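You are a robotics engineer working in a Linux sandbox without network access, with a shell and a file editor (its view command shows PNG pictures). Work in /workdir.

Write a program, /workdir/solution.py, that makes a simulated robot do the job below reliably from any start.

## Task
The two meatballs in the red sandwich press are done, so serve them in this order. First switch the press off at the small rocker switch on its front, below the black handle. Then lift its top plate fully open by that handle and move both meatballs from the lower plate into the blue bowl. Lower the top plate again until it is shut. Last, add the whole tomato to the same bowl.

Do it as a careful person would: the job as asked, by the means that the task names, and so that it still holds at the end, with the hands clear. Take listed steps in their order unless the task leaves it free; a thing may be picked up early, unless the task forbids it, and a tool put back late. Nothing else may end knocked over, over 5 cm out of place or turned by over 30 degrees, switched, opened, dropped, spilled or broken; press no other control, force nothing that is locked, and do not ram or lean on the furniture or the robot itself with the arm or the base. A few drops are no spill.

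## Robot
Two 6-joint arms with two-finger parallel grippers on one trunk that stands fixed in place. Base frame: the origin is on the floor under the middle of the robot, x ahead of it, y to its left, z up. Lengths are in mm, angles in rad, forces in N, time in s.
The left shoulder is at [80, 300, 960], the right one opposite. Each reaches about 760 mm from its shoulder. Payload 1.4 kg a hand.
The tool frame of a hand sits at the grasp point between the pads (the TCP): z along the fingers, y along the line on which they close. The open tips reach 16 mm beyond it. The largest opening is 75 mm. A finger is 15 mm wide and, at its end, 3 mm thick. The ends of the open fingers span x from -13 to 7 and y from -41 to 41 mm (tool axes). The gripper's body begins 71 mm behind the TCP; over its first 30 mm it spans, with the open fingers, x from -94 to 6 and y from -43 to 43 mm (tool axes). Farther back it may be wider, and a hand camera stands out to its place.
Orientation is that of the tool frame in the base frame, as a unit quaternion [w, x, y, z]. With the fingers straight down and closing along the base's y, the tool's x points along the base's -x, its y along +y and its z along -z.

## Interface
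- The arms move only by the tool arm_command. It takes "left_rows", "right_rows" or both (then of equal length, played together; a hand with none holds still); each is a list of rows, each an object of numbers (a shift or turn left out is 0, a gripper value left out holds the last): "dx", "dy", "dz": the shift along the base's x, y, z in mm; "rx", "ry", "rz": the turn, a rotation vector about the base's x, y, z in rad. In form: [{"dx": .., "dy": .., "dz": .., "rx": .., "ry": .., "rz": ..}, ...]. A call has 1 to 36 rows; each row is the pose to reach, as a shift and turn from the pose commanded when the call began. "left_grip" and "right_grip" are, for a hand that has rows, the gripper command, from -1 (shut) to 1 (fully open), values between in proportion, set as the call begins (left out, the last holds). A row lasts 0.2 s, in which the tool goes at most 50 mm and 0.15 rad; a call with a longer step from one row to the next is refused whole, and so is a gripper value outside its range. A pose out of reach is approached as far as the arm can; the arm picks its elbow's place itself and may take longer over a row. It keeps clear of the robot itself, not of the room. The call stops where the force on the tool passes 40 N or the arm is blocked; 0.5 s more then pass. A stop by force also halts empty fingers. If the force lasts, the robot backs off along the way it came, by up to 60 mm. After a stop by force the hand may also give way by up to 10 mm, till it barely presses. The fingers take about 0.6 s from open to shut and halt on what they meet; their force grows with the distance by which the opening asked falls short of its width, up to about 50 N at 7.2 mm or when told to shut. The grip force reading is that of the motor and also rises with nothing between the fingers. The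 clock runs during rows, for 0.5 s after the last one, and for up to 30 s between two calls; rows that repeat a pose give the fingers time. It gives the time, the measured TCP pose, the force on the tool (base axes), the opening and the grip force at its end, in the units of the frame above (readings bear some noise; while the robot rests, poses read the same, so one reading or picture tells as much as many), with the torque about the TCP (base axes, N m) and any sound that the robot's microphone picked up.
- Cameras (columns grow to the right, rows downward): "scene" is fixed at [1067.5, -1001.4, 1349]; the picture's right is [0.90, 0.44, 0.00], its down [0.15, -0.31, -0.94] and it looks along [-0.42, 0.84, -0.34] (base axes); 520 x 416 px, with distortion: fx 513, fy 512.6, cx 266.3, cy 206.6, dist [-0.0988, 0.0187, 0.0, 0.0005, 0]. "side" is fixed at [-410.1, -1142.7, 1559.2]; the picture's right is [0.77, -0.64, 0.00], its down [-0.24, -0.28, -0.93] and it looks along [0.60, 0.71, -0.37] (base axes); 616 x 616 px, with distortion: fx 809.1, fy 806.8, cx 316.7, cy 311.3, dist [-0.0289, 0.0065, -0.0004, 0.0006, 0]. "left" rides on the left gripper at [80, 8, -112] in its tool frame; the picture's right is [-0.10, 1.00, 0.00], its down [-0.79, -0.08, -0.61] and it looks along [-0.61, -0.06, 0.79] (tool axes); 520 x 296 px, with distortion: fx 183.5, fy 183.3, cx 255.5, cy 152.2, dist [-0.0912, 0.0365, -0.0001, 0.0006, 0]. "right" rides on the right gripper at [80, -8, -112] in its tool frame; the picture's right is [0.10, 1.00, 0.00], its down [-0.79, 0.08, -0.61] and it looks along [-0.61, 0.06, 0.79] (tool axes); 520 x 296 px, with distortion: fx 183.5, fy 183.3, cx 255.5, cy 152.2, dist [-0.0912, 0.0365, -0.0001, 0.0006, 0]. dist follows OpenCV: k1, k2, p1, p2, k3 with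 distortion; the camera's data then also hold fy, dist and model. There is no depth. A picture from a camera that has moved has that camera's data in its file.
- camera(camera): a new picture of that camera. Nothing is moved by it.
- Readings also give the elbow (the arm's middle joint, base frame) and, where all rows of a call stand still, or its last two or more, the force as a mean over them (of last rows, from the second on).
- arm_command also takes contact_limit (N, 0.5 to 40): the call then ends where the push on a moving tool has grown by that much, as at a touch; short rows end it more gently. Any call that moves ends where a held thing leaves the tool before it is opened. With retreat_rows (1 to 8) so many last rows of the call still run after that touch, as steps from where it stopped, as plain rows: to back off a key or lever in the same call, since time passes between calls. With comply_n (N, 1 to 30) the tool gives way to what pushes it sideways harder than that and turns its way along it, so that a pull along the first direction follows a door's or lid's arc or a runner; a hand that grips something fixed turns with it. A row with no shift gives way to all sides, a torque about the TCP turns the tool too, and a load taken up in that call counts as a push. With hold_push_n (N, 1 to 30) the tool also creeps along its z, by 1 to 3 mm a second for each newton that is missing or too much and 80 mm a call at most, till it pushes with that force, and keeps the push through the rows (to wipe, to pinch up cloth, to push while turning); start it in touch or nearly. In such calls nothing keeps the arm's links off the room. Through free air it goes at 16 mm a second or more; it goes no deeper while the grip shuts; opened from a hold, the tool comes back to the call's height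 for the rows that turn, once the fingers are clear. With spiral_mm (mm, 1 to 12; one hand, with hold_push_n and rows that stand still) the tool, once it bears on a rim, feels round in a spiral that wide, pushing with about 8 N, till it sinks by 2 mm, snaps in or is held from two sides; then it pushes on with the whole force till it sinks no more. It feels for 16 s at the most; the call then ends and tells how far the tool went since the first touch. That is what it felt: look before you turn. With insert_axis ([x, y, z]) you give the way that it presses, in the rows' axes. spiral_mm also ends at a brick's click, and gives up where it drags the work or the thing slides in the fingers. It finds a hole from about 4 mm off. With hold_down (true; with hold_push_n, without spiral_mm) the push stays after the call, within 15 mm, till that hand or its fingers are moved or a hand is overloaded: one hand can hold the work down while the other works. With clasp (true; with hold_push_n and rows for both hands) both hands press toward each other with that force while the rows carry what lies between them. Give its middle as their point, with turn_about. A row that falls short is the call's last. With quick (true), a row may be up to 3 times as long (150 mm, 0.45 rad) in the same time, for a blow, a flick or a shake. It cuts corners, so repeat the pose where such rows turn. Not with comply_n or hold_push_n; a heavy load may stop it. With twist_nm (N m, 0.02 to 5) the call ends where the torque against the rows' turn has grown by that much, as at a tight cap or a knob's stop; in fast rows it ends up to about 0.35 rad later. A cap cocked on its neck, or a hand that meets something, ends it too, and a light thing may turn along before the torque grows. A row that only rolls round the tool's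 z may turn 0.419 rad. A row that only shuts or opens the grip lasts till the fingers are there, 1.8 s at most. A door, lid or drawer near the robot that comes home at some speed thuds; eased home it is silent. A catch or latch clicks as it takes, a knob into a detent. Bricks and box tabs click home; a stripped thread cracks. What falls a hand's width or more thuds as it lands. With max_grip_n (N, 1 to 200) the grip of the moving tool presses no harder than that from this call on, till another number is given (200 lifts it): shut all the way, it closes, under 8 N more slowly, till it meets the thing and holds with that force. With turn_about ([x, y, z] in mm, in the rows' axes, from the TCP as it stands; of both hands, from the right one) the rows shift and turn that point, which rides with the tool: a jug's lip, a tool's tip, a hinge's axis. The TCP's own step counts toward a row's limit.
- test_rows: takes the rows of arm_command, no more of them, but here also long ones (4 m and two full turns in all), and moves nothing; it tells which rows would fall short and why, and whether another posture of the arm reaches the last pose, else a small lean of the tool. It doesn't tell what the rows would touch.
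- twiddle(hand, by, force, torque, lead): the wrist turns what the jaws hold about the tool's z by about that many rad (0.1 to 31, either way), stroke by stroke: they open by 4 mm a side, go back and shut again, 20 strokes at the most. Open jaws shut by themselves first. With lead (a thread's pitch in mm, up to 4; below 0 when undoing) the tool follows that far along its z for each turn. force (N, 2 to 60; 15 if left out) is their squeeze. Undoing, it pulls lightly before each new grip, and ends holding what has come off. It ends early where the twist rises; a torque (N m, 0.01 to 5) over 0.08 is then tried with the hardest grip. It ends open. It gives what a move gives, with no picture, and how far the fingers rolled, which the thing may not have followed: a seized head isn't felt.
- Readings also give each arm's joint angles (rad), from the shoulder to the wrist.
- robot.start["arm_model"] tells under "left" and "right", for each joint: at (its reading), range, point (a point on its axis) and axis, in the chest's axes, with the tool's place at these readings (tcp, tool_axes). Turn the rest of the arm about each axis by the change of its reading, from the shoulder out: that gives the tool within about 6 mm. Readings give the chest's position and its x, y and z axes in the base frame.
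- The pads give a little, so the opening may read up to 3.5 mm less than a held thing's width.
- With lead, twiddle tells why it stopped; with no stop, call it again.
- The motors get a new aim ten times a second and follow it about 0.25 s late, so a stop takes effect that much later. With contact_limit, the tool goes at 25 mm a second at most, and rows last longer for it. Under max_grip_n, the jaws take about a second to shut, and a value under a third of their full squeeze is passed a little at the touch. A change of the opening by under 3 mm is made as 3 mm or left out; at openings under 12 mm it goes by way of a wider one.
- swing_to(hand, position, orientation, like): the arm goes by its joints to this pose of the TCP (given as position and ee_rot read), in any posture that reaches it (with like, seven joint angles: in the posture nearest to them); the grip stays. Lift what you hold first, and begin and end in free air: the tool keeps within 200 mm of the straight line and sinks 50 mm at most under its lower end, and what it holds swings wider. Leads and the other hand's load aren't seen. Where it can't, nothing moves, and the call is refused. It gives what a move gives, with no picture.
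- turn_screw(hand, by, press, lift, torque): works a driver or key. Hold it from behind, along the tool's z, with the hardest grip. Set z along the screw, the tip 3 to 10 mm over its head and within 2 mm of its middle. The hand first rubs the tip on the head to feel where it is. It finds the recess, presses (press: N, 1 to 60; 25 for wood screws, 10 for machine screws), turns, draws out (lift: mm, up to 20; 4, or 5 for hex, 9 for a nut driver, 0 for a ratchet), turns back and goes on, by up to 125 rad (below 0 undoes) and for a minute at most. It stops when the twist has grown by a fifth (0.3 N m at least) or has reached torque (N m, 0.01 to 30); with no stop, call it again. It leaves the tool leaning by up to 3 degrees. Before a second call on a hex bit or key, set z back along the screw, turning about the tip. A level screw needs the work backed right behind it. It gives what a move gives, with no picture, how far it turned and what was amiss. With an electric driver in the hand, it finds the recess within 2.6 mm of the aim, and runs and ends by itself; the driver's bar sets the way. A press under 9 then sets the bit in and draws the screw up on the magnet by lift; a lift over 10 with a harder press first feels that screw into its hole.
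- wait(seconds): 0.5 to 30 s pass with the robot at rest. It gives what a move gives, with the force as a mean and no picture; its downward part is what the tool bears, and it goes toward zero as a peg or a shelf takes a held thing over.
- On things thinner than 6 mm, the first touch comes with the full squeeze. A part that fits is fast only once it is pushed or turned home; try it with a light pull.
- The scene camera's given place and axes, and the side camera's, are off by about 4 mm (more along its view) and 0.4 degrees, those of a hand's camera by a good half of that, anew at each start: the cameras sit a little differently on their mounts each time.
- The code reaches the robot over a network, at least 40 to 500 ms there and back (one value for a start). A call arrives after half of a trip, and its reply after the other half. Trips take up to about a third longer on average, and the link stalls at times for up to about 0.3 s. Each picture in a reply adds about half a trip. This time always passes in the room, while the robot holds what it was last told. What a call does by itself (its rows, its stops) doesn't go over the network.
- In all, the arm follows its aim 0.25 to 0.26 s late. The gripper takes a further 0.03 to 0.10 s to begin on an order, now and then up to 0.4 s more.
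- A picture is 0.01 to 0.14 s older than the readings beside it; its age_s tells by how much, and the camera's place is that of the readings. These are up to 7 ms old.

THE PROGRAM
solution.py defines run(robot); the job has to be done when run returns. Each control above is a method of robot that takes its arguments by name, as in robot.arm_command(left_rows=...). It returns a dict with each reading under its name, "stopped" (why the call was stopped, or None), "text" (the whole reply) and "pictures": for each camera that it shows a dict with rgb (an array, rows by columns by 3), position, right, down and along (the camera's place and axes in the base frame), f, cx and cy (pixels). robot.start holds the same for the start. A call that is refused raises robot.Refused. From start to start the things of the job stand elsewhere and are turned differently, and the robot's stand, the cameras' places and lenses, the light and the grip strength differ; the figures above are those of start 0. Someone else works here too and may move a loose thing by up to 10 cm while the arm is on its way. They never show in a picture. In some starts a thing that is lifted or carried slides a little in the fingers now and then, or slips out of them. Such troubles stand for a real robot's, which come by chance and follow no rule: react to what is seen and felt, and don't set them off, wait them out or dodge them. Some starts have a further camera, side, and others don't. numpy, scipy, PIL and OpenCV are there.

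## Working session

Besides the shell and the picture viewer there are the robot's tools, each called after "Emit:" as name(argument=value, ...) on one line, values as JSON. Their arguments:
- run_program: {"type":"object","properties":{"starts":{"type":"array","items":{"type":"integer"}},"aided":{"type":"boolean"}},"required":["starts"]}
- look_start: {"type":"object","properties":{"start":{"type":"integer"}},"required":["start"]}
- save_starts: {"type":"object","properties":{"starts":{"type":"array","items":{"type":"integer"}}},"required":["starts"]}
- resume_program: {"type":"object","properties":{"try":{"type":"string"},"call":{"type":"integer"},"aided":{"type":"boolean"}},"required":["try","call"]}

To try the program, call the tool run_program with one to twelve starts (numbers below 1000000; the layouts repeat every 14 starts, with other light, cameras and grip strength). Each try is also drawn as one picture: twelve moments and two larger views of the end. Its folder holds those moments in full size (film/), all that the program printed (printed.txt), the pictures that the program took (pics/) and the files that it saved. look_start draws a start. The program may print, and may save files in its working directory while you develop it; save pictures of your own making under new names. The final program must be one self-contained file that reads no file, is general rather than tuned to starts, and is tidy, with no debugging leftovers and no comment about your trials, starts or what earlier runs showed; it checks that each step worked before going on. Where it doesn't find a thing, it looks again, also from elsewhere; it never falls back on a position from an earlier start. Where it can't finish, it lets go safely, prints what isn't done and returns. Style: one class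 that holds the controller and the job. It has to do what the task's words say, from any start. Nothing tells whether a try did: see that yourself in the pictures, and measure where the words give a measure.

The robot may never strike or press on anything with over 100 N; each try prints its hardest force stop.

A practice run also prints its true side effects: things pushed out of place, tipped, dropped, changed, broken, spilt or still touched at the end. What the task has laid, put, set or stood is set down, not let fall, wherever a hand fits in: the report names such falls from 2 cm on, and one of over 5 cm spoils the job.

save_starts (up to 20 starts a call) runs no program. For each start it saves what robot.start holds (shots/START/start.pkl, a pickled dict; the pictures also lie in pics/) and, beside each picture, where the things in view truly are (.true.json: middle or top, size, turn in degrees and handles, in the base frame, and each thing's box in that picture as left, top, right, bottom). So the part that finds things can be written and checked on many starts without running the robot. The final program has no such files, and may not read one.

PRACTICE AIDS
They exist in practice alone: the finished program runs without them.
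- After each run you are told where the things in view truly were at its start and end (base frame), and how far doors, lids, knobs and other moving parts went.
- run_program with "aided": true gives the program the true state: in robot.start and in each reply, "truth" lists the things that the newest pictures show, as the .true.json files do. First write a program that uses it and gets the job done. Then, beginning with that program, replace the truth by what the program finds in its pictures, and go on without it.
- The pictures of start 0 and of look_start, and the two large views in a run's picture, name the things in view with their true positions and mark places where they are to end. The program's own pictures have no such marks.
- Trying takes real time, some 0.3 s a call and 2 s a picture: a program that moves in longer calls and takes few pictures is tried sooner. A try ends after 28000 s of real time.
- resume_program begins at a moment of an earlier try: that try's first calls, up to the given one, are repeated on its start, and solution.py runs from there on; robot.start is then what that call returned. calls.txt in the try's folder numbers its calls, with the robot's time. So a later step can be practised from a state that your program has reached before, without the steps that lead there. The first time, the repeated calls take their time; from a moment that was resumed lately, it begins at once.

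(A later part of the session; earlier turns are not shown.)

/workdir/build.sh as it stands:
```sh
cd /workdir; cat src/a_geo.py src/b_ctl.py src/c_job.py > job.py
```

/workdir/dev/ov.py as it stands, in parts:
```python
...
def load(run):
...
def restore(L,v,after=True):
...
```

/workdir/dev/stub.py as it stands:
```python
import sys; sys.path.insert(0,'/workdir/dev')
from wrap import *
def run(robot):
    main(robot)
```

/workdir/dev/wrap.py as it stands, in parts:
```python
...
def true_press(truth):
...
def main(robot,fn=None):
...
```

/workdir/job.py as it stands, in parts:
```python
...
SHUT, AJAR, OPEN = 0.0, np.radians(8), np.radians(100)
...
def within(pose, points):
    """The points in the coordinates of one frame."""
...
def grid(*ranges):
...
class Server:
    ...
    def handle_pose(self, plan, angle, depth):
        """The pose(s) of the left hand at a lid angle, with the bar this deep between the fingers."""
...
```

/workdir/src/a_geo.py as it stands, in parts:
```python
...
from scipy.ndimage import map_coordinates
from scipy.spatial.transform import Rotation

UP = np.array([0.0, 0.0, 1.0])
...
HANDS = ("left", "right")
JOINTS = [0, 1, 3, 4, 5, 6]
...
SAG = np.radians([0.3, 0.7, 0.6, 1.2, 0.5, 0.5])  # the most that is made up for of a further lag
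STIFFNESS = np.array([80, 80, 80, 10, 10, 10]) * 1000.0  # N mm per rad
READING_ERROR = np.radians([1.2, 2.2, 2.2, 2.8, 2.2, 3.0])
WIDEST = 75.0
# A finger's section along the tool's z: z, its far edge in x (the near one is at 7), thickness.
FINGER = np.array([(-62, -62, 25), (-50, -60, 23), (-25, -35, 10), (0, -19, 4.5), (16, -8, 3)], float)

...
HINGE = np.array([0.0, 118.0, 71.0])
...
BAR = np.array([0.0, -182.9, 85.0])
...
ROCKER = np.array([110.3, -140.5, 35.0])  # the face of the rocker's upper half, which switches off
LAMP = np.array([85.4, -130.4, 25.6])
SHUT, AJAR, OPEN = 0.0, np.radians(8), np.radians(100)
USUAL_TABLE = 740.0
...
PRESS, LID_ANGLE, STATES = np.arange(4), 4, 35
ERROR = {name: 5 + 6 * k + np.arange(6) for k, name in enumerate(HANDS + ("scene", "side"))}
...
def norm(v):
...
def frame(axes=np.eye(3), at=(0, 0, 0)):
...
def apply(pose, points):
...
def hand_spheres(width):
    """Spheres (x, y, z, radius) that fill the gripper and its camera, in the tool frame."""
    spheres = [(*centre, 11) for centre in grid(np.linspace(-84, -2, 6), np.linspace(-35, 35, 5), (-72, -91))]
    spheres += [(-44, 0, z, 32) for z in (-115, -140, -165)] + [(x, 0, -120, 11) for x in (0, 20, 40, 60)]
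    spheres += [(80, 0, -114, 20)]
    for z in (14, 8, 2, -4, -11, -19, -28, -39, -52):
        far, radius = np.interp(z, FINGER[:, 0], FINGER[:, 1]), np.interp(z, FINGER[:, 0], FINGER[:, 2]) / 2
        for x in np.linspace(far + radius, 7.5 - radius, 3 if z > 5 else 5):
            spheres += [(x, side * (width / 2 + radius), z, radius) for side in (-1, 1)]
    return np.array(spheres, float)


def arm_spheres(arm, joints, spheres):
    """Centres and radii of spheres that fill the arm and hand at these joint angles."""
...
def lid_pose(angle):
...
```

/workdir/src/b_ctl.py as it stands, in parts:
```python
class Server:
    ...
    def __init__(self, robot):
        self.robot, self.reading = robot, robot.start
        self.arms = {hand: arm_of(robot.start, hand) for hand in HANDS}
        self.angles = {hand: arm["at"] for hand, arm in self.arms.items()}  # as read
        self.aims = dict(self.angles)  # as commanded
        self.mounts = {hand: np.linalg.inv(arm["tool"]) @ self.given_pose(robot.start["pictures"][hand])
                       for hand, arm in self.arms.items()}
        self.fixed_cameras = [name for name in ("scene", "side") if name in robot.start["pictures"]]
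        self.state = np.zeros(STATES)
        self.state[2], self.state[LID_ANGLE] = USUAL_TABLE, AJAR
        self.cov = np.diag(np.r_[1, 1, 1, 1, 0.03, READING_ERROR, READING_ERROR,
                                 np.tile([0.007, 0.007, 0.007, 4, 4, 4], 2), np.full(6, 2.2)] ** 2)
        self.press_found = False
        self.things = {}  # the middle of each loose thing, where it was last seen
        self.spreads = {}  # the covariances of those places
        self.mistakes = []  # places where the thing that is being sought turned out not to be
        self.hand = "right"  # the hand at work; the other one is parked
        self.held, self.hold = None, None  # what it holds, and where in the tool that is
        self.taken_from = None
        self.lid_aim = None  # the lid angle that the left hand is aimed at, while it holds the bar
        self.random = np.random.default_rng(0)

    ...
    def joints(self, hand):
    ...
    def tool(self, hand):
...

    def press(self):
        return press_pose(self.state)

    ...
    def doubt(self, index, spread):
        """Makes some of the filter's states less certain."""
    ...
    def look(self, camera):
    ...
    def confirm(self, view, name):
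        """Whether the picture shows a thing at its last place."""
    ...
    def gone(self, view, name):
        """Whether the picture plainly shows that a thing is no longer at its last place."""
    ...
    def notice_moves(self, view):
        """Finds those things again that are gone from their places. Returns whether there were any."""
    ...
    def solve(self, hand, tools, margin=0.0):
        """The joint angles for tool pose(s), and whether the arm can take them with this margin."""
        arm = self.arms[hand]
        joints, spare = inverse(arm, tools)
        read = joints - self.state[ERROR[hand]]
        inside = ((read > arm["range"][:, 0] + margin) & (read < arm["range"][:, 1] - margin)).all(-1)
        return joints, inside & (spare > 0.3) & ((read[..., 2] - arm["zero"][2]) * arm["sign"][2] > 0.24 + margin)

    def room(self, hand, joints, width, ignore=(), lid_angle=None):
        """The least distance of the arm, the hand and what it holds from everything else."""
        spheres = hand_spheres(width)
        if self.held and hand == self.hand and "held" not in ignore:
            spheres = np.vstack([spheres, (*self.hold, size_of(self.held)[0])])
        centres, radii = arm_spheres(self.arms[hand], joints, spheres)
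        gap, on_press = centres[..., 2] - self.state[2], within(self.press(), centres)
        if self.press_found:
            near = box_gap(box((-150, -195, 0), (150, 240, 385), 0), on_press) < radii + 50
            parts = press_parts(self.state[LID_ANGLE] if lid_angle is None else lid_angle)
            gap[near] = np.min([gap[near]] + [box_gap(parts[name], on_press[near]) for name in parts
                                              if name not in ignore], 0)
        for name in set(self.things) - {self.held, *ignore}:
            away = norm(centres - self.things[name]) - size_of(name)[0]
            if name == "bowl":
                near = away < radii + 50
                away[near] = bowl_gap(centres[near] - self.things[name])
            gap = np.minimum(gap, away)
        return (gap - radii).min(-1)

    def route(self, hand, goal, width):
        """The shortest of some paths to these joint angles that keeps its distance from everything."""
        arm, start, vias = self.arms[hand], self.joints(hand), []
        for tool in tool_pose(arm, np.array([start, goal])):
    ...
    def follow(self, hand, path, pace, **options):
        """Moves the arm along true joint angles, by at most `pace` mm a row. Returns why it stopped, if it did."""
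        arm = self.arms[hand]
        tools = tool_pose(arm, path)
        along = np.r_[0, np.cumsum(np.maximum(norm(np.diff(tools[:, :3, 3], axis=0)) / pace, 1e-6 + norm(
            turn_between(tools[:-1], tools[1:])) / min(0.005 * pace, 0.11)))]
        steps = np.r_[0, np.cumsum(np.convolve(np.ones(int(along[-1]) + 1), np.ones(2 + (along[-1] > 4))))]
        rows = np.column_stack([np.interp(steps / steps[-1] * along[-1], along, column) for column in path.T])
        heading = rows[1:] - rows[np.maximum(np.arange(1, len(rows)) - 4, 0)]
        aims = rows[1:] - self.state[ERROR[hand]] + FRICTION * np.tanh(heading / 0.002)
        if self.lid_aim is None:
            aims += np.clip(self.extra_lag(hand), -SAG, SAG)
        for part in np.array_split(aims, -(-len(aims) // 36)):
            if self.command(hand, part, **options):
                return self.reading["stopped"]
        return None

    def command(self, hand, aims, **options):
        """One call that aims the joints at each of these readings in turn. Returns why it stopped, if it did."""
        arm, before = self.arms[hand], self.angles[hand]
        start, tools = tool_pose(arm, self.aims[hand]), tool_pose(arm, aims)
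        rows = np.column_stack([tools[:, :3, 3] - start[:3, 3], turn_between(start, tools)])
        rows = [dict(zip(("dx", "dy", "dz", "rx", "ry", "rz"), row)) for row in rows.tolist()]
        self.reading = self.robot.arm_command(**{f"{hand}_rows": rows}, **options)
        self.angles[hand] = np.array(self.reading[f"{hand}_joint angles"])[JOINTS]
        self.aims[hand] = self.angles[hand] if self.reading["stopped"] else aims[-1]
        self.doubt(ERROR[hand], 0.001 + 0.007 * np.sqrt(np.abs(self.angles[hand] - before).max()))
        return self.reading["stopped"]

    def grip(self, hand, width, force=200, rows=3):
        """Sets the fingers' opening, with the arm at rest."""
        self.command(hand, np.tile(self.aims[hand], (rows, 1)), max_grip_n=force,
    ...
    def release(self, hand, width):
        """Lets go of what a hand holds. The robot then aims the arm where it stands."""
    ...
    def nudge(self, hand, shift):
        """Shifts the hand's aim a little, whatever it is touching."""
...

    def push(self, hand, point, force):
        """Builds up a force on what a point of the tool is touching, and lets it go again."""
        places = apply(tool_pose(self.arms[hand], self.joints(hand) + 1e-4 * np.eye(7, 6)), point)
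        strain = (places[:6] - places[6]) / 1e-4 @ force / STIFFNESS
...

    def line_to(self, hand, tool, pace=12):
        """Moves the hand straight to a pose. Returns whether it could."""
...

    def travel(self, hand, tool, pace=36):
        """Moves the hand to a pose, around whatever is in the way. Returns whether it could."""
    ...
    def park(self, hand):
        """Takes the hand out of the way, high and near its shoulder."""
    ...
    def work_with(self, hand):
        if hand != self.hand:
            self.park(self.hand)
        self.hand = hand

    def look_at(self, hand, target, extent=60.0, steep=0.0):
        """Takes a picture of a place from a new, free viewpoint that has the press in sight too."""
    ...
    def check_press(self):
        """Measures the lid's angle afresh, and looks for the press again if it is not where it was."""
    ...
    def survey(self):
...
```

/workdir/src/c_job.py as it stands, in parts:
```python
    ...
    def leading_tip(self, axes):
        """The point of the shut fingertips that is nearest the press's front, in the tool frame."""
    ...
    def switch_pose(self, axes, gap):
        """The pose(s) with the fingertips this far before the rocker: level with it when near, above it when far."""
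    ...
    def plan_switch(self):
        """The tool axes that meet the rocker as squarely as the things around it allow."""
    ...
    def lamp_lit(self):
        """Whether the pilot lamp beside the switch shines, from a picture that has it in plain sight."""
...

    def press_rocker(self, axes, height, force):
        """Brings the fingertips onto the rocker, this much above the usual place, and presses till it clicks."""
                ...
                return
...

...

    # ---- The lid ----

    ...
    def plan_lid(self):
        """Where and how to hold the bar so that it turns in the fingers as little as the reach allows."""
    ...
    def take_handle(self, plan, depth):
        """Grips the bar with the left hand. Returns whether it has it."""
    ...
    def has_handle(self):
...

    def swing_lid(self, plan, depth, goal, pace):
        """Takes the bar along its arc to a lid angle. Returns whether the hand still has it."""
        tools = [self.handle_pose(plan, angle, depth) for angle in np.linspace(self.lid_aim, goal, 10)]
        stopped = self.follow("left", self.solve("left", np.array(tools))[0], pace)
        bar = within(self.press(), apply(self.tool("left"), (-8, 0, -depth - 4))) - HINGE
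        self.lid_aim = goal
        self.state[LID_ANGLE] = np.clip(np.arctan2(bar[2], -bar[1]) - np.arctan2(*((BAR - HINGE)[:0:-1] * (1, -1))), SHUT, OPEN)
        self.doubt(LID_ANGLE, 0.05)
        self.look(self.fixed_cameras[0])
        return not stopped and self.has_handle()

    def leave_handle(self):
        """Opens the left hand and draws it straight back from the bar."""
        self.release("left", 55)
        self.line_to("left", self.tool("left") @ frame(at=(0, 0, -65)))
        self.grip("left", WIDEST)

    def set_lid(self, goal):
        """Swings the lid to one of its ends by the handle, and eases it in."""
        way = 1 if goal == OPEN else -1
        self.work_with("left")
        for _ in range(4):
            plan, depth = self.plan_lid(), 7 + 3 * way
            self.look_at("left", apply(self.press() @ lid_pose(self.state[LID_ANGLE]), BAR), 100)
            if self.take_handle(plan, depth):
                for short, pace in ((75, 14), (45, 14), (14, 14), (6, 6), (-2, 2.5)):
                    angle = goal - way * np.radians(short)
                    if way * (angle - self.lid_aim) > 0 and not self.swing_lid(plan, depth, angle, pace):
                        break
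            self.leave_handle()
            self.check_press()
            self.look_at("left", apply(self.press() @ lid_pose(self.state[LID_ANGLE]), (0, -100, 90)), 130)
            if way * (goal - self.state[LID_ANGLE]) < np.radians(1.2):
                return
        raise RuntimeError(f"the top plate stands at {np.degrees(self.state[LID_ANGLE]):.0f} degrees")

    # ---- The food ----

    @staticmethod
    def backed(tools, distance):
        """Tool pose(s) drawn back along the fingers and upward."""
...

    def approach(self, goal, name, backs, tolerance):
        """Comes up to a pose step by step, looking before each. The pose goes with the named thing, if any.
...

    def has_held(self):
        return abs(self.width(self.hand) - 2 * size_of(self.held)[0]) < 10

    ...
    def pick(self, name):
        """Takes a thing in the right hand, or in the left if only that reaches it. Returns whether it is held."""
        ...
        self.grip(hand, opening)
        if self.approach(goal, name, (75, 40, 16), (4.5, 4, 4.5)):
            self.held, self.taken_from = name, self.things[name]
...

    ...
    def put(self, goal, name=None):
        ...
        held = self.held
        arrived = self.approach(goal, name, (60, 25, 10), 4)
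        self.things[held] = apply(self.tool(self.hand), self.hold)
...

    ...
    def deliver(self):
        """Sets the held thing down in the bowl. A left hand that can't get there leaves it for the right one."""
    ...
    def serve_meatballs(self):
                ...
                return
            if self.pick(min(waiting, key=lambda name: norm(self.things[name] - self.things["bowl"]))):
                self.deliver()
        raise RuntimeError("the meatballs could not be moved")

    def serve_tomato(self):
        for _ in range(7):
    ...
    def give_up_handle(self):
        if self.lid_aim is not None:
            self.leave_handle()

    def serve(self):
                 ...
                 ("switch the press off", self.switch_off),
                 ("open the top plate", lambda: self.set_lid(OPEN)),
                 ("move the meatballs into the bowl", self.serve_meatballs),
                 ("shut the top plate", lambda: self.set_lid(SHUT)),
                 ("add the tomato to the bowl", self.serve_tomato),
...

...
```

Emit:
resume_program(try="009_start3", call=43, aided=true)

```text
start 3: the program ran to its end; ended at 100 s after 14 calls; force stops 0; side effects: meatball on the floor; picture: runs/014_start3/film.png
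truly, at the start (base frame, mm): sandwich press switch middle [530.0, 2.0, 767.0], turned to 7.0 degrees (shut -7.0, open 7.0); sandwich press plate middle [564.0, 160.0, 853.0], turned to 8.2 degrees (shut 0.0, open 100.0); meatball middle [553.0, 104.0, 815.0], turned -58.0 degrees; blue rice bowl middle [617.0, -130.0, 768.0], turned -160.0 degrees; tomato middle [367.0, -199.0, 766.0], turned 144.0 degrees; sandwich press middle [579.0, 171.0, 774.0], turned -55.0 degrees; sandwich press cord middle [707.0, 331.0, 775.0]; sandwich press plug middle [800.0, 350.0, 754.0], turned -90.0 degrees
truly, at the end (base frame, mm): sandwich press switch middle [530.0, 2.0, 768.0], turned to -7.0 degrees (shut -7.0, open 7.0); sandwich press plate middle [713.0, 264.0, 946.0], turned to 100.0 degrees (shut 0.0, open 100.0); meatball middle [553.0, 104.0, 815.0], turned -58.0 degrees; blue rice bowl middle [617.0, -130.0, 768.0], turned -160.0 degrees; meatball middle [-637.0, 823.0, 15.0], turned -113.0 degrees; tomato middle [367.0, -199.0, 766.0], turned 144.0 degrees; sandwich press cord middle [707.0, 331.0, 775.0]; sandwich press plug middle [800.0, 350.0, 754.0], turned -90.0 degrees; sandwich press middle [580.0, 171.0, 774.0], turned -55.0 degrees
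truly, parts that move: sandwich press switch turns from -7 (shut) to 7 (open) degrees: 7 at the start, -7 to 7 on the way, -7 at the end; sandwich press plate turns from 0 (shut) to 100 (open) degrees: 8.2 at the start, 8.2 to 100 on the way, 100 at the end
weak 71.3 [([553.0, 104.0, 815.0], 0), ([465.0, 205.0, 815.0], 0)] [([579.0, 171.0, 774.0], 0)] 99.1 19.0 [704.3, 342.4, 1100.3] 5.8 
push 74.4 [([553.0, 104.0, 815.0], 0), ([465.0, 205.0, 815.0], 0)] [([579.0, 171.0, 774.0], 0)] 99.9 19.3 [707.8, 344.5, 1099.3] 6.0 
push 76.7 [([553.0, 104.0, 815.0], 0), ([465.0, 205.0, 815.0], 0)] [([580.0, 171.0, 774.0], 0)] 100.0 19.0 [708.8, 345.3, 1099.0] 5.5 
push 79.7 [([553.0, 104.0, 816.0], 0), ([465.0, 205.0, 816.0], 0)] [([580.0, 171.0, 774.0], 0)] 100.0 19.0 [711.3, 346.3, 1098.4] 5.6 
push 82.1 [([553.0, 104.0, 816.0], 1), ([466.0, 205.0, 817.0], 1)] [([580.0, 171.0, 774.0], 1)] 100.0 19.0 [713.0, 347.3, 1099.0] 6.2 
push 84.4 [([554.0, 105.0, 818.0], 1), ([466.0, 206.0, 818.0], 1)] [([580.0, 171.0, 775.0], 1)] 100.0 19.0 [716.3, 349.3, 1097.6] 5.2 
push 87.5 [([554.0, 105.0, 818.0], 1), ([547.0, 225.0, 818.0], 28)] [([580.0, 171.0, 775.0], 1)] 100.0 19.0 [718.0, 350.1, 1097.7] 5.7 
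push 89.3 [([554.0, 105.0, 818.0], 1), ([453.0, 575.0, 148.0], 134)] [([580.0, 171.0, 775.0], 1)] 100.0 18.8 [718.2, 349.5, 1097.0] 5.2 
push 91.1 [([554.0, 105.0, 818.0], 1), ([-313.0, 751.0, 18.0], 141)] [([580.0, 171.0, 775.0], 1)] 100.0 18.8 [718.3, 349.7, 1097.3] 5.6 thud
push 92.9 [([554.0, 105.0, 818.0], 1), ([-648.0, 837.0, 18.0], 25)] [([580.0, 171.0, 775.0], 1)] 100.0 18.8 [720.1, 351.2, 1096.9] 5.0 
wait 95.5 [([554.0, 105.0, 818.0], 1), ([-640.0, 824.0, 17.0], 95)] [([580.0, 171.0, 775.0], 1)] 100.0 18.8 [720.2, 351.2, 1096.8] 5.8 
open 96.9 [([553.0, 104.0, 815.0], 0), ([-637.0, 823.0, 15.0], 105)] [([580.0, 171.0, 774.0], 0)] 100.0 52.9 [720.0, 357.4, 1094.5] 0.0 
wait 98.5 [([553.0, 104.0, 815.0], 0), ([-637.0, 823.0, 15.0], 105)] [([580.0, 171.0, 774.0], 0)] 100.0 52.9 [720.0, 357.5, 1094.6] 0.0 
wait 100.1 [([553.0, 104.0, 815.0], 0), ([-637.0, 823.0, 15.0], 105)] [([580.0, 171.0, 774.0], 0)] 100.0 52.9 [720.0, 357.7, 1094.7] 0.0
```

```bash
cd /workdir/dev; cat > lidplan.py <<'E'
from ov import *
import glob
for d in sorted(glob.glob('/workdir/runs/009*'))+glob.glob('/workdir/runs/008*'):
    L,V=load(d)
    ns=[n for n in V if V[n]['name']=='left']
    if not ns: continue
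    j,_=restore(L,V[ns[1]]); j.things={}
    plans = grid((-60, -30, 0, 30), *(np.radians(degrees) for degrees in ((-32,-24, -16, -8, 0, 8, 16, 24), (-90, 90), np.arange(0, 51, 10), np.arange(-45, 66, 5))))
    poses = [(angle, 12) for angle in np.linspace(SHUT - 0.04, OPEN + 0.04, 7)] + [(SHUT, -45), (OPEN, -45)]
    for angle, depth in poses:
        plans = plans[j.solve("left", j.handle_pose(plans, angle, depth), 0.1)[1]]
    reach=plans.copy()
    room=np.min([j.room('left',j.solve('left',j.handle_pose(plans,a,dd))[0],50,lid_angle=a) for a,dd in poses],0)
    po=np.degrees(plans[:,4]).round()
    print(os.path.basename(d),j.state[:2].round(),' '.join(f"{p:.0f}:{room[po==p].max():.0f}" for p in np.unique(po) if p<=-10 or p>=30))
E
python lidplan.py
```

```text
009_start1 [626. 117.] -35:-15 -30:-14 -25:-8 -20:-4 -15:-0 -10:4
009_start10 [577. 164.] -30:-11 -25:-8 -20:-2 -15:2 -10:4 30:14 35:13
009_start11 [630. 119.] -35:-15 -30:-11 -25:-8 -20:-4 -15:-0 -10:3
009_start12 [624. 168.] -30:-11 -25:-8 -20:-2 -15:1 -10:4
009_start13 [625. 122.] -35:-15 -30:-14 -25:-8 -20:-4 -15:-0 -10:4
009_start14 [624. 175.] -40:-18 -35:-15 -30:-11 -25:-8 -20:-2 -15:1 -10:3
009_start2 [529. 168.] -30:-11 -25:-8 -20:-1 -15:2 -10:4 30:15 35:14 40:14 45:14
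009_start3 [572. 169.] -35:-17 -30:-11 -25:-8 -20:-1 -15:2 -10:4 30:14 35:13
009_start6 [581. 118.] -30:-11 -25:-8 -20:-2 -15:2 -10:4 30:14 35:13
009_start7 [621. 116.] -35:-15 -30:-14 -25:-8 -20:-4 -15:-0 -10:4
009_start9 [630. 117.] -35:-15 -30:-11 -25:-8 -20:-5 -15:-0 -10:3
008_start8 [621. 171.] -35:-17 -30:-11 -25:-8 -20:-2 -15:2 -10:4
008_start0 [620. 170.] -35:-15 -30:-11 -25:-8 -20:-2 -15:2 -10:4
008_start4 [571. 170.] -30:-11 -25:-8 -20:-1 -15:2 -10:4 30:14 35:13
```

```bash
cd /workdir/dev; cat > bl.py <<'E'
from ov import *
import glob
from wrap import true_press
rows=[]
for d in glob.glob('/workdir/runs/009*')+glob.glob('/workdir/runs/008*'):
    L,V=load(d); tr={}; seen=None
    for i,(n,k,o) in enumerate(L[:45]):
        for t in o.get('truth',[]): tr[t['name']]=t
        b=[t for t in o.get('truth',[]) if t['name']=='meatball']
        if len(b)==2 and tr['sandwich press plate']['now']<97: seen=b
    P=true_press(tr); dbg=open(d+'/debug.txt').read()
    rows.append((int(d.split('start')[1]),P[:2,3],[(within(P,np.array(t['centre']))[:2].round().tolist(),t['centre'][:2],t['yaw']) for t in seen or []],[l[10:60] for l in dbg.split('\n') if l.startswith('PLAN pick') and 'meat' in l]))
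for r in sorted(rows,key=lambda r:r[0]): print(*r)
E
python bl.py
```

```text
0 [630. 171.] [([91.0, -79.0], [617.0, 51.0], 79.0), ([10.0, -90.0], [562.0, 111.0], -88.0)] ['right meatball 2 z [ 92.1   5.4 -38.6] y [-5.8 99.', 'right meatball 2 z [ 54.7  78.3 -29.6] y [-82.   5']
1 [629. 121.] [([103.0, -53.0], [645.0, 6.0], 73.0), ([-60.0, -59.0], [546.0, 136.0], -87.0)] ['right meatball 2 z [ 58.6  30.  -75.3] y [-45.7  8', 'right meatball 2 z [ 41.1  29.3 -86.3] y [-58.1  8']
2 [530. 171.] [([110.0, -90.0], [519.0, 29.0], -64.0), ([18.0, -92.0], [465.0, 103.0], 24.0)] ['right meatball 2 z [ 29.8  21.1 -93.1] y [-57.8  8', 'right meatball 2 z [ 26.4  25.7 -93. ] y [-69.8  7']
3 [579. 171.] [([40.0, -60.0], [553.0, 104.0], -58.0), ([-93.0, -74.0], [465.0, 205.0], 52.0)] []
4 [580. 171.] [([76.0, -79.0], [559.0, 64.0], -28.0), ([-14.0, -81.0], [506.0, 136.0], -168.0)] ['right meatball 2 z [ 74.6  59.6 -29.6] y [-62.4  7', 'right meatball 2 z [ 57.2  33.1 -75. ] y [-50.   8']
5 [579. 171.] [([94.0, -75.0], [571.0, 51.0], 142.0), ([-27.0, -61.0], [514.0, 158.0], 55.0)] []
6 [579. 121.] [([78.0, -78.0], [560.0, 13.0], -151.0), ([-90.0, -70.0], [470.0, 155.0], 131.0)] ['right meatball 2 z [ 39.   23.9 -88.9] y [-52.2  8', 'right meatball 2 z [ 34.6  37.6 -86. ] y [-73.5  6']
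7 [629. 121.] [([49.0, -92.0], [582.0, 28.0], 28.0), ([-89.0, -67.0], [523.0, 156.0], 37.0)] ['right meatball 2 z [ 56.3  41.6 -71.4] y [-59.5  8', 'right meatball 1 z [ 42.1  42.9 -79.9] y [-71.4  7']
8 [629. 171.] [([103.0, -84.0], [619.0, 38.0], -40.0), ([-70.0, -65.0], [536.0, 191.0], -160.0)] ['right meatball 1 z [ 72.5  62.2 -29.6] y [-65.1  7', 'right meatball 2 z [ 43.1  85.2 -29.6] y [-89.2  4']
9 [630. 121.] [([-5.0, -55.0], [582.0, 94.0], -128.0), ([-102.0, -91.0], [497.0, 152.0], -90.0)] ['right meatball 2 z [ 56.3  33.9 -75.4] y [-51.6  8', 'right meatball 2 z [ 43.7  34.1 -83.2] y [-61.6  7']
10 [579. 171.] [([73.0, -95.0], [543.0, 57.0], -13.0), ([-23.0, -89.0], [493.0, 139.0], 107.0)] ['right meatball 2 z [ 36.7  27.  -89. ] y [-59.2  8', 'right meatball 2 z [ 35.3  35.5 -86.6] y [-70.9  7']
11 [629. 121.] [([96.0, -70.0], [627.0, 2.0], -92.0), ([39.0, -56.0], [605.0, 57.0], 29.0)] ['right meatball 2 z [ 55.2  28.  -78.6] y [-45.3  8', 'right meatball 2 z [ 53.   33.4 -77.9] y [-53.2  8']
12 [629. 171.] [([66.0, -68.0], [611.0, 78.0], -119.0), ([-32.0, -58.0], [563.0, 164.0], 39.0)] ['right meatball 2 z [ 56.3  39.4 -72.6] y [-57.3  8', 'right meatball 2 z [ 52.6  49.3 -69.3] y [-68.3  7']
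13 [630. 121.] [([70.0, -94.0], [593.0, 10.0], 132.0), ([-29.0, -62.0], [563.0, 109.0], 43.0)] ['right meatball 2 z [ 56.5  34.7 -74.9] y [-52.3  8', 'right meatball 2 z [ 46.8  38.  -79.8] y [-63.   7']
14 [630. 171.] [([90.0, -80.0], [616.0, 51.0], 79.0), ([10.0, -90.0], [562.0, 111.0], -88.0)] ['right meatball 2 z [ 54.8  34.6 -76.1] y [-53.3  8', 'right meatball 2 z [ 47.4  39.3 -78.8] y [-63.7  7']
```

```bash
cd /workdir; cp dev/stub.py solution.py; cp -r src src_v2; python - <<'E'
import re
def sub(path, old, new):
    s=open(path).read(); assert s.count(old)==1,(path,old[:60],s.count(old)); open(path,'w').write(s.replace(old,new))
A,B,C='src/a_geo.py','src/b_ctl.py','src/c_job.py'
sub(A,"from scipy.spatial.transform import Rotation","from scipy.spatial.distance import cdist\nfrom scipy.spatial.transform import Rotation")
sub(A,"STIFFNESS = np.array([80, 80, 80, 10, 10, 10]) * 1000.0  # N mm per rad\n","")
sub(A,"SHUT, AJAR, OPEN = 0.0, np.radians(8), np.radians(100)","SHUT, AJAR, OPEN = 0.0, np.radians(8), np.radians(100.6)")
sub(A,"""        far, radius = np.interp(z, FINGER[:, 0], FINGER[:, 1]), np.interp(z, FINGER[:, 0], FINGER[:, 2]) / 2
        for x in np.linspace(far + radius, 7.5 - radius, 3 if z > 5 else 5):""",
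"""        far, radius = np.interp(z, (-62, 0, 16), (-94, -21, -8)), np.interp(z, FINGER[:, 0], FINGER[:, 2]) / 2
        for x in np.linspace(far + radius, 7.5 - radius, 3 if z > 5 else 5):""")
# other arm as obstacle
sub(B,"""            gap = np.minimum(gap, away)
        return (gap - radii).min(-1)
""","""            gap = np.minimum(gap, away)
        other = HANDS[hand == "left"]
        others, sizes = arm_spheres(self.arms[other], self.joints(other), hand_spheres(WIDEST)[::4])
        apart = (cdist(centres.reshape(-1, 3), others) - sizes).min(1).reshape(gap.shape) - ARMS_APART
        return (np.minimum(gap, apart) - radii).min(-1)
""")
sub(A,"WIDEST = 75.0\n","WIDEST = 75.0\nARMS_APART = 25.0  # kept between the arms, on top of the usual distance from things\n")
sub(B,"        if self.lid_aim is None:\n            aims +=","        if not self.on_handle(hand):\n            aims +=")
sub(B,"""        arm, before = self.arms[hand], self.angles[hand]
        start, tools =""","""        arm = self.arms[hand]
        start, tools =""")
sub(B,"""        self.reading = self.robot.arm_command(**{f"{hand}_rows": rows}, **options)
        self.angles[hand] = np.array(self.reading[f"{hand}_joint angles"])[JOINTS]
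        self.aims[hand] = self.angles[hand] if self.reading["stopped"] else aims[-1]
        self.doubt(ERROR[hand], 0.001 + 0.007 * np.sqrt(np.abs(self.angles[hand] - before).max()))
        return self.reading["stopped"]
""","""        self.take_in(hand, self.robot.arm_command(**{f"{hand}_rows": rows}, **options))
        self.aims[hand] = self.angles[hand] if self.reading["stopped"] else aims[-1]
        return self.reading["stopped"]

    def take_in(self, hand, reading):
        \"\"\"Notes a reading. The more the arm has moved, the less is known of its errors.\"\"\"
        angles = np.array(reading[f"{hand}_joint angles"])[JOINTS]
        self.doubt(ERROR[hand], 0.001 + 0.007 * np.sqrt(np.abs(angles - self.angles[hand]).max()))
        self.reading, self.angles[hand] = reading, angles
""")
sub(B,"""        self.aims[hand] = self.angles[hand]
        self.held = self.lid_aim = None
""","""        self.aims[hand] = self.angles[hand]
        if self.on_handle(hand):
            self.lid_aim = None
        else:
            self.held = None
""")
s=open(B).read(); a=s.index("    def push(self"); b=s.index("    def line_to("); open(B,'w').write(s[:a]+s[b:])
sub(B,"""    def press(self):
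""","""    def on_handle(self, hand):
        return hand == "left" and self.lid_aim is not None

    def press(self):
""")
sub(B,"""        if hand != self.hand:
            self.park(self.hand)
        self.hand = hand
""","""        if self.on_handle(hand):
            self.leave_handle()
        if hand != self.hand and not self.on_handle(self.hand):
            self.park(self.hand)
        self.hand = hand
""")
sub(B,"# the hand at work; the other one is parked","# the hand at work; the other one is parked or steadies the lid")
# switch
s=open(C).read(); a=s.index("    def press_rocker("); b=s.index("    # ---- The lid ----")
s=s[:a]+'''    def press_rocker(self, axes, height):
        """Brings the fingertips onto the rocker, this much above the usual place, and presses till it clicks."""
        for gap in (30, 14, 6):
            view = self.look("right")
            if gap > 14 and (self.notice_moves(view) or not view["aligned"]):
                return
            self.line_to("right", frame(at=height * UP) @ self.switch_pose(axes, gap))
        tip, resting, pressed = self.leading_tip(axes), self.aims["right"], 0
        while pressed < 21 and "click" not in self.reading.get("heard", ""):
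            miss = ROCKER + (0, 0, 3 + height) - within(self.press(), apply(self.tool("right"), tip))
            if miss[1] < -7:
                break  # past the rocker
            inward = 2.5 if norm(miss[::2]) < 3 else 1  # tips that slide off their mark are led back first
            self.nudge("right", self.press()[:3, :3] @ np.clip((miss[0], inward, miss[2]), -4, 4))
            pressed += inward
        self.command("right", np.linspace(self.aims["right"], resting, 4)[1:])
        self.line_to("right", self.switch_pose(axes, 14))

    def switch_off(self):
        for height in (0, 1.5, -1.5, 0, 3, -3):
            axes = self.plan_switch()
            self.grip("right", 0, 20)
            if self.travel("right", self.switch_pose(axes, 70)):
                self.press_rocker(axes, height)
            self.line_to("right", self.switch_pose(axes, 70))
            self.check_press()
            if not self.lamp_lit():
                return
        raise RuntimeError("the lamp of the press is still lit")

'''+s[b:]
a=s.index("    def swing_lid("); b=s.index("    # ---- The food ----")
s=s[:a]+'''    def swing_lid(self, plan, depth, goal, pace):
        """Takes the bar along its arc to a lid angle, and sees where the lid is. Returns whether it is still held."""
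        tools = [self.handle_pose(plan, angle, depth) for angle in np.linspace(self.lid_aim, goal, 10)]
        stopped = self.follow("left", self.solve("left", np.array(tools))[0], pace)
        bars = np.array([within(self.press(), apply(self.tool("left"), (-8, 0, -depth - 4))), BAR]) - HINGE
        now, shut = np.arctan2(bars[:, 2], -bars[:, 1])
        self.lid_aim, self.state[LID_ANGLE] = goal, np.clip(now - shut, SHUT, OPEN)
        self.doubt(LID_ANGLE, 0.05)
        self.look(self.fixed_cameras[0])
        return not stopped and self.has_handle()

    def leave_handle(self):
        """Opens the left hand and draws it straight back from the bar."""
        self.release("left", 55)
        self.line_to("left", self.tool("left") @ frame(at=(0, 0, -65)))
        self.grip("left", WIDEST)

    def see_lid(self):
        """Lets go of the handle and measures the lid's angle, from afar and from near by."""
        self.leave_handle()
        self.check_press()
        self.look_at("left", apply(self.press() @ lid_pose(self.state[LID_ANGLE]), (0, -100, 90)), 130)
        return self.state[LID_ANGLE]

    def lead_lid(self, depth, stages):
        """Takes the handle and leads the lid through stages (degrees, pace). Returns the plan if it still has it."""
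        plan, way = self.plan_lid(), np.sign(stages[-1][0] - stages[0][0])
        self.look_at("left", apply(self.press() @ lid_pose(self.state[LID_ANGLE]), BAR), 100)
        if not self.take_handle(plan, depth):
            return None
        for degrees, pace in stages:
            angle = np.radians(degrees)
            if way * (angle - self.lid_aim) > 0 and not self.swing_lid(plan, depth, angle, pace):
                return None
        return plan

    def open_lid(self):
        """Eases the lid onto its stop and keeps hold of it, since letting go jolts the press and its load."""
        self.work_with("left")
        for _ in range(4):
            plan = self.lead_lid(10, ((25, 14), (55, 14), (86, 14), (94, 6), (98, 2.5)))
            for _ in range(0 if plan is None else 9):
                short = OPEN - self.state[LID_ANGLE]
                if short < np.radians(0.4):
                    return
                if not self.swing_lid(plan, 10, self.lid_aim + np.clip(0.8 * short, 0.008, 0.025), 1.5):
                    break
            if self.see_lid() > OPEN - np.radians(1.5):
                return
        raise RuntimeError("the top plate did not open fully")

    def shut_lid(self):
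        self.work_with("left")
        for _ in range(4):
            self.lead_lid(4, ((75, 14), (45, 14), (14, 14), (6, 6), (-2, 2.5)))
            if self.see_lid() < SHUT + np.radians(1.2):
                return
        raise RuntimeError("the top plate did not shut")

'''+s[b:]
a=s.index("    def approach("); b=s.index("    def has_held(")
s=s[:a]+'''    def within_reach(self, tool, give):
        """The pose, drawn back by up to this much if the arm can't take it."""
        tools = self.backed(tool, np.linspace(0, give, 7)[:, None])
        return tools[self.solve(self.hand, tools)[1].argmax()]

    def step_to(self, tool):
        """Moves the hand at work a short way. Returns whether it got there, at least after coming to rest."""
        if not self.line_to(self.hand, tool):
            return False
        if norm((self.tool(self.hand) - tool)[:3, 3]) > 15:
            self.take_in(self.hand, self.robot.wait(seconds=3))
        return norm((self.tool(self.hand) - tool)[:3, 3]) < 20

    def approach(self, goal, name, backs, give):
        """Comes up to a pose step by step, looking before each. The pose goes with the named thing, if any.
        Returns False if the way is barred, if that thing is not seen, or if something has moved or slipped."""
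        planned, shift = self.things.get(name), np.zeros(3)
        if not self.travel(self.hand, self.backed(goal, backs[0])):
            return False
        for back in (*backs[1:], 0, 0, 0):
            if self.held and not self.has_held():
                return False
            view = self.look(self.hand)
            if name:
                seen = self.confirm(view, name)
                shift = self.things[name] - planned
                if norm(shift) > 15 or not seen and (back == backs[1] or self.gone(view, name)):
                    return False
            if back and self.notice_moves(view):
                return False
            end = self.within_reach(frame(at=shift) @ goal, give)
            if (np.abs(within(self.tool(self.hand), end[:3, 3])) < (4.5, 4, 4.5)).all():
                break
            if not self.step_to(self.backed(end, back)):
                return False
        return True

'''+s[b:]
open(C,'w').write(s)
sub(C,"(75, 40, 16), (4.5, 4, 4.5))","(75, 40, 16), 4)")
sub(C,"(60, 25, 10), 4)","(60, 25, 10), 12)")
sub(C,"""            if self.pick(min(waiting, key=lambda name: norm(self.things[name] - self.things["bowl"]))):
                self.deliver()
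""","""            if self.pick(min(waiting, key=lambda name: norm(self.things[name] - self.things["bowl"]))):
                if len(waiting) == 1:
                    self.give_up_handle()
                self.deliver()
""")
sub(C,"""        if self.lid_aim is not None:
            self.leave_handle()
""","""        if self.on_handle("left"):
            self.leave_handle()
            self.park("left")
""")
sub(C,"lambda: self.set_lid(OPEN)","self.open_lid")
sub(C,"lambda: self.set_lid(SHUT)","self.shut_lid")
E
sh build.sh; python -c "import job"; cat > solution.py <<'E'
import sys; sys.path.insert(0,'/workdir/dev')
from wrap import *
def part(j):
    j.survey(); j.switch_off(); j.open_lid(); print('HOLD',j.lid_aim, j.robot.truth['sandwich press plate']['now'], j.robot.truth['sandwich press']['centre'], [(t['centre'],t['tilt']) for t in j.robot.now if t['name']=='meatball'])
def run(robot):
    main(robot,part)
E
```

```text
(no output)
```

Emit:
run_program(starts=[5,3,1,2,9,11], aided=true)

```text
start 5: the program ran to its end; ended at 94 s after 64 calls; force stops 0; side effects: panini lid is still touched; picture: runs/015_start5/film.png
truly, at the start (base frame, mm): sandwich press switch middle [530.0, 2.0, 767.0], turned to 7.0 degrees (shut -7.0, open 7.0); sandwich press plate middle [564.0, 160.0, 853.0], turned to 8.2 degrees (shut 0.0, open 100.0); meatball middle [571.0, 51.0, 815.0], turned 142.0 degrees; blue rice bowl middle [597.0, -164.0, 768.0], turned 101.0 degrees; meatball middle [514.0, 158.0, 815.0], turned 55.0 degrees; tomato middle [424.0, -104.0, 766.0], turned -14.0 degrees; sandwich press middle [579.0, 171.0, 774.0], turned -55.0 degrees; sandwich press cord middle [707.0, 331.0, 775.0]; sandwich press plug middle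 [800.0, 350.0, 754.0], turned -90.0 degrees
truly, at the end (base frame, mm): sandwich press switch middle [530.0, 2.0, 768.0], turned to -7.0 degrees (shut -7.0, open 7.0); sandwich press plate middle [713.0, 264.0, 946.0], turned to 100.0 degrees (shut 0.0, open 100.0); meatball middle [571.0, 51.0, 815.0], turned 142.0 degrees; blue rice bowl middle [597.0, -164.0, 768.0], turned 101.0 degrees; meatball middle [513.0, 157.0, 815.0], turned 55.0 degrees; tomato middle [424.0, -104.0, 766.0], turned -14.0 degrees; sandwich press cord middle [707.0, 331.0, 775.0]; sandwich press plug middle [800.0, 350.0, 754.0], turned -90.0 degrees; sandwich press middle [580.0, 171.0, 774.0], turned -55.0 degrees
truly, parts that move: sandwich press switch turns from -7 (shut) to 7 (open) degrees: 7 at the start, -7 to 7 on the way, -7 at the end; sandwich press plate turns from 0 (shut) to 100 (open) degrees: 8.2 at the start, 7.8 to 100 on the way, 100 at the end
[63] t=94.2 left n=4 p=[ 708.7  345.3 1108.5] F=[-6.9  2.4 -1.1] w=18.7 f=13.1 
[64] look scene [(217, 0.89)] lid=100.5 (true 100.0, sw -7.0) cpu 0.1
HOLD 1.7990214988123816 100.0 [580.0, 171.0, 774.0] [([571.0, 51.0, 815.0], 0), ([513.0, 157.0, 815.0], 0)]
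 calls 65

start 3: the program ran to its end; ended at 79 s after 52 calls; force stops 0; side effects: panini lid is still touched; picture: runs/015_start3/film.png
truly, at the start (base frame, mm): sandwich press switch middle [530.0, 2.0, 767.0], turned to 7.0 degrees (shut -7.0, open 7.0); sandwich press plate middle [564.0, 160.0, 853.0], turned to 8.2 degrees (shut 0.0, open 100.0); meatball middle [553.0, 104.0, 815.0], turned -58.0 degrees; blue rice bowl middle [617.0, -130.0, 768.0], turned -160.0 degrees; tomato middle [367.0, -199.0, 766.0], turned 144.0 degrees; sandwich press middle [579.0, 171.0, 774.0], turned -55.0 degrees; sandwich press cord middle [707.0, 331.0, 775.0]; sandwich press plug middle [800.0, 350.0, 754.0], turned -90.0 degrees
truly, at the end (base frame, mm): sandwich press switch middle [530.0, 2.0, 768.0], turned to -7.0 degrees (shut -7.0, open 7.0); sandwich press plate middle [713.0, 264.0, 946.0], turned to 100.0 degrees (shut 0.0, open 100.0); meatball middle [553.0, 104.0, 815.0], turned -58.0 degrees; blue rice bowl middle [617.0, -130.0, 768.0], turned -160.0 degrees; meatball middle [465.0, 206.0, 815.0], turned 52.0 degrees; tomato middle [367.0, -199.0, 766.0], turned 144.0 degrees; sandwich press cord middle [707.0, 331.0, 775.0]; sandwich press plug middle [800.0, 350.0, 754.0], turned -90.0 degrees; sandwich press middle [579.0, 171.0, 774.0], turned -55.0 degrees
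truly, parts that move: sandwich press switch turns from -7 (shut) to 7 (open) degrees: 7 at the start, -7 to 7 on the way, -7 at the end; sandwich press plate turns from 0 (shut) to 100 (open) degrees: 8.2 at the start, 8.2 to 100 on the way, 100 at the end
[51] t=78.7 left n=5 p=[ 708.4  344.9 1099.4] F=[ 3.  -0.6 -0.4] w=19.0 f=14.1 
[52] look scene [(161, 0.99)] lid=100.6 (true 100.0, sw -7.0) cpu 0.1
HOLD 1.8029191698602245 100.0 [579.0, 171.0, 774.0] [([553.0, 104.0, 815.0], 0), ([465.0, 206.0, 815.0], 0)]
 calls 53

start 1: the program ran to its end; ended at 85 s after 53 calls; force stops 0; side effects: panini lid is still touched; picture: runs/015_start1/film.png
truly, at the start (base frame, mm): sandwich press switch middle [580.0, -48.0, 767.0], turned to 7.0 degrees (shut -7.0, open 7.0); sandwich press plate middle [614.0, 110.0, 854.0], turned to 8.6 degrees (shut 0.0, open 100.0); meatball middle [645.0, 6.0, 815.0], turned 73.0 degrees; blue rice bowl middle [779.0, -182.0, 768.0], turned -90.0 degrees; meatball middle [546.0, 136.0, 815.0], turned -87.0 degrees; tomato middle [526.0, -210.0, 766.0], turned -122.0 degrees; sandwich press middle [629.0, 121.0, 774.0], turned -55.0 degrees; sandwich press cord middle [757.0, 281.0, 775.0]
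truly, at the end (base frame, mm): sandwich press switch middle [580.0, -48.0, 768.0], turned to -7.0 degrees (shut -7.0, open 7.0); sandwich press plate middle [762.0, 214.0, 946.0], turned to 99.5 degrees (shut 0.0, open 100.0); meatball middle [645.0, 6.0, 815.0], turned 73.0 degrees; blue rice bowl middle [779.0, -182.0, 768.0], turned -90.0 degrees; meatball middle [546.0, 136.0, 815.0], turned -87.0 degrees; tomato middle [526.0, -210.0, 766.0], turned -122.0 degrees; sandwich press cord middle [757.0, 281.0, 775.0]; sandwich press plug middle [850.0, 300.0, 754.0], turned -90.0 degrees; sandwich press middle [629.0, 121.0, 774.0], turned -55.0 degrees
truly, parts that move: sandwich press switch turns from -7 (shut) to 7 (open) degrees: 7 at the start, -7 to 7 on the way, -7 at the end; sandwich press plate turns from 0 (shut) to 100 (open) degrees: 8.6 at the start, 8.3 to 99.5 on the way, 99.5 at the end
[52] t=85.1 left n=5 p=[ 768.1  294.1 1103.8] F=[-7.3  0.3 -0.9] w=19.4 f=8.6 
[53] look scene [(214, 0.95)] lid=100.2 (true 99.5, sw -7.0) cpu 0.1
HOLD 1.8047333110456696 99.5 [629.0, 121.0, 774.0] [([645.0, 6.0, 815.0], 0), ([546.0, 136.0, 815.0], 0)]
 calls 54

start 2: the program ran to its end; ended at 97 s after 52 calls; force stops 0; side effects: panini lid is still touched; picture: runs/015_start2/film.png
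truly, at the start (base frame, mm): sandwich press switch middle [480.0, 2.0, 767.0], turned to 7.0 degrees (shut -7.0, open 7.0); sandwich press plate middle [514.0, 159.0, 850.0], turned to 7.0 degrees (shut 0.0, open 100.0); meatball middle [520.0, 29.0, 815.0], turned -64.0 degrees; blue rice bowl middle [693.0, -144.0, 768.0], turned 107.0 degrees; meatball middle [465.0, 103.0, 815.0], turned 24.0 degrees; tomato middle [404.0, -74.0, 766.0], turned -90.0 degrees; sandwich press middle [529.0, 171.0, 774.0], turned -55.0 degrees; sandwich press cord middle [657.0, 331.0, 775.0]
truly, at the end (base frame, mm): sandwich press switch middle [480.0, 2.0, 768.0], turned to -7.0 degrees (shut -7.0, open 7.0); sandwich press plate middle [663.0, 264.0, 946.0], turned to 100.0 degrees (shut 0.0, open 100.0); meatball middle [520.0, 29.0, 815.0], turned -64.0 degrees; blue rice bowl middle [693.0, -144.0, 768.0], turned 107.0 degrees; meatball middle [465.0, 103.0, 815.0], turned 24.0 degrees; tomato middle [404.0, -74.0, 766.0], turned -90.0 degrees; sandwich press cord middle [657.0, 331.0, 775.0]; sandwich press plug middle [750.0, 350.0, 754.0], turned -90.0 degrees; sandwich press middle [529.0, 171.0, 774.0], turned -55.0 degrees
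truly, parts that move: sandwich press switch turns from -7 (shut) to 7 (open) degrees: 7 at the start, -7 to 7 on the way, -7 at the end; sandwich press plate turns from 0 (shut) to 100 (open) degrees: 7 at the start, 7 to 100 on the way, 100 at the end
[51] t=96.5 left n=3 p=[ 650.8  338.1 1092. ] F=[ 3.5 -2.   1. ] w=21.2 f=10.5 
[52] look scene [(229, 0.94)] lid=100.8 (true 100.0, sw -7.0) cpu 0.1
HOLD 1.7434226669544428 100.0 [529.0, 171.0, 774.0] [([520.0, 29.0, 815.0], 0), ([465.0, 103.0, 815.0], 0)]
 calls 53

start 9: the program ran to its end; ended at 103 s after 55 calls; force stops 0; side effects: panini lid is still touched; picture: runs/015_start9/film.png
truly, at the start (base frame, mm): sandwich press switch middle [580.0, -48.0, 767.0], turned to 7.0 degrees (shut -7.0, open 7.0); sandwich press plate middle [614.0, 110.0, 853.0], turned to 8.5 degrees (shut 0.0, open 100.0); meatball middle [582.0, 94.0, 815.0], turned -128.0 degrees; blue rice bowl middle [752.0, -162.0, 768.0], turned 81.0 degrees; meatball middle [497.0, 152.0, 815.0], turned -90.0 degrees; tomato middle [581.0, -199.0, 766.0], turned 29.0 degrees; sandwich press middle [629.0, 121.0, 774.0], turned -55.0 degrees; sandwich press cord middle [757.0, 281.0, 775.0]
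truly, at the end (base frame, mm): sandwich press switch middle [580.0, -48.0, 768.0], turned to -7.0 degrees (shut -7.0, open 7.0); sandwich press plate middle [763.0, 214.0, 946.0], turned to 99.6 degrees (shut 0.0, open 100.0); meatball middle [582.0, 94.0, 815.0], turned -128.0 degrees; blue rice bowl middle [752.0, -162.0, 768.0], turned 81.0 degrees; meatball middle [497.0, 152.0, 815.0], turned -90.0 degrees; tomato middle [581.0, -199.0, 766.0], turned 29.0 degrees; sandwich press cord middle [757.0, 281.0, 775.0]; sandwich press plug middle [850.0, 300.0, 754.0], turned -90.0 degrees; sandwich press middle [630.0, 121.0, 774.0], turned -55.0 degrees
truly, parts that move: sandwich press switch turns from -7 (shut) to 7 (open) degrees: 7 at the start, -7 to 7 on the way, -7 at the end; sandwich press plate turns from 0 (shut) to 100 (open) degrees: 8.5 at the start, 8.4 to 99.6 on the way, 99.6 at the end
[54] t=102.1 left n=7 p=[ 769.1  291.8 1101.3] F=[-7.2  1.2 -0.7] w=19.4 f=12.8 
[55] look scene [(275, 0.94)] lid=100.2 (true 99.6, sw -7.0) cpu 0.1
HOLD 1.8092974589553588 99.6 [630.0, 121.0, 774.0] [([582.0, 94.0, 815.0], 0), ([497.0, 152.0, 815.0], 0)]
 calls 56

start 11: the program ran to its end; ended at 123 s after 83 calls; force stops 0; side effects: panini lid is still touched; picture: runs/015_start11/film.png
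truly, at the start (base frame, mm): sandwich press switch middle [580.0, -48.0, 767.0], turned to 7.0 degrees (shut -7.0, open 7.0); sandwich press plate middle [614.0, 110.0, 853.0], turned to 8.4 degrees (shut 0.0, open 100.0); meatball middle [627.0, 2.0, 815.0], turned -92.0 degrees; blue rice bowl middle [670.0, -226.0, 768.0], turned -70.0 degrees; meatball middle [606.0, 57.0, 815.0], turned 29.0 degrees; tomato middle [486.0, -134.0, 766.0], turned 160.0 degrees; sandwich press middle [629.0, 121.0, 774.0], turned -55.0 degrees; sandwich press cord middle [757.0, 281.0, 775.0]
truly, at the end (base frame, mm): sandwich press switch middle [580.0, -48.0, 768.0], turned to -7.0 degrees (shut -7.0, open 7.0); sandwich press plate middle [762.0, 214.0, 946.0], turned to 99.6 degrees (shut 0.0, open 100.0); meatball middle [627.0, 2.0, 815.0], turned -92.0 degrees; blue rice bowl middle [670.0, -226.0, 768.0], turned -70.0 degrees; meatball middle [605.0, 56.0, 815.0], turned 29.0 degrees; tomato middle [486.0, -134.0, 766.0], turned 160.0 degrees; sandwich press cord middle [757.0, 281.0, 775.0]; sandwich press plug middle [850.0, 300.0, 754.0], turned -90.0 degrees; sandwich press middle [629.0, 121.0, 774.0], turned -55.0 degrees
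truly, parts that move: sandwich press switch turns from -7 (shut) to 7 (open) degrees: 7 at the start, -7 to 7 on the way, -7 at the end; sandwich press plate turns from 0 (shut) to 100 (open) degrees: 8.4 at the start, 8.2 to 99.6 on the way, 99.6 at the end
[82] t=122.5 left n=5 p=[ 769.4  294.5 1105.6] F=[-7.7  1.3 -0.7] w=19.5 f=11.9 
[83] look scene [(291, 0.92)] lid=100.3 (true 99.6, sw -7.0) cpu 0.1
HOLD 1.802728719386613 99.6 [629.0, 121.0, 774.0] [([627.0, 2.0, 815.0], 0), ([605.0, 56.0, 815.0], 0)]
 calls 84
```

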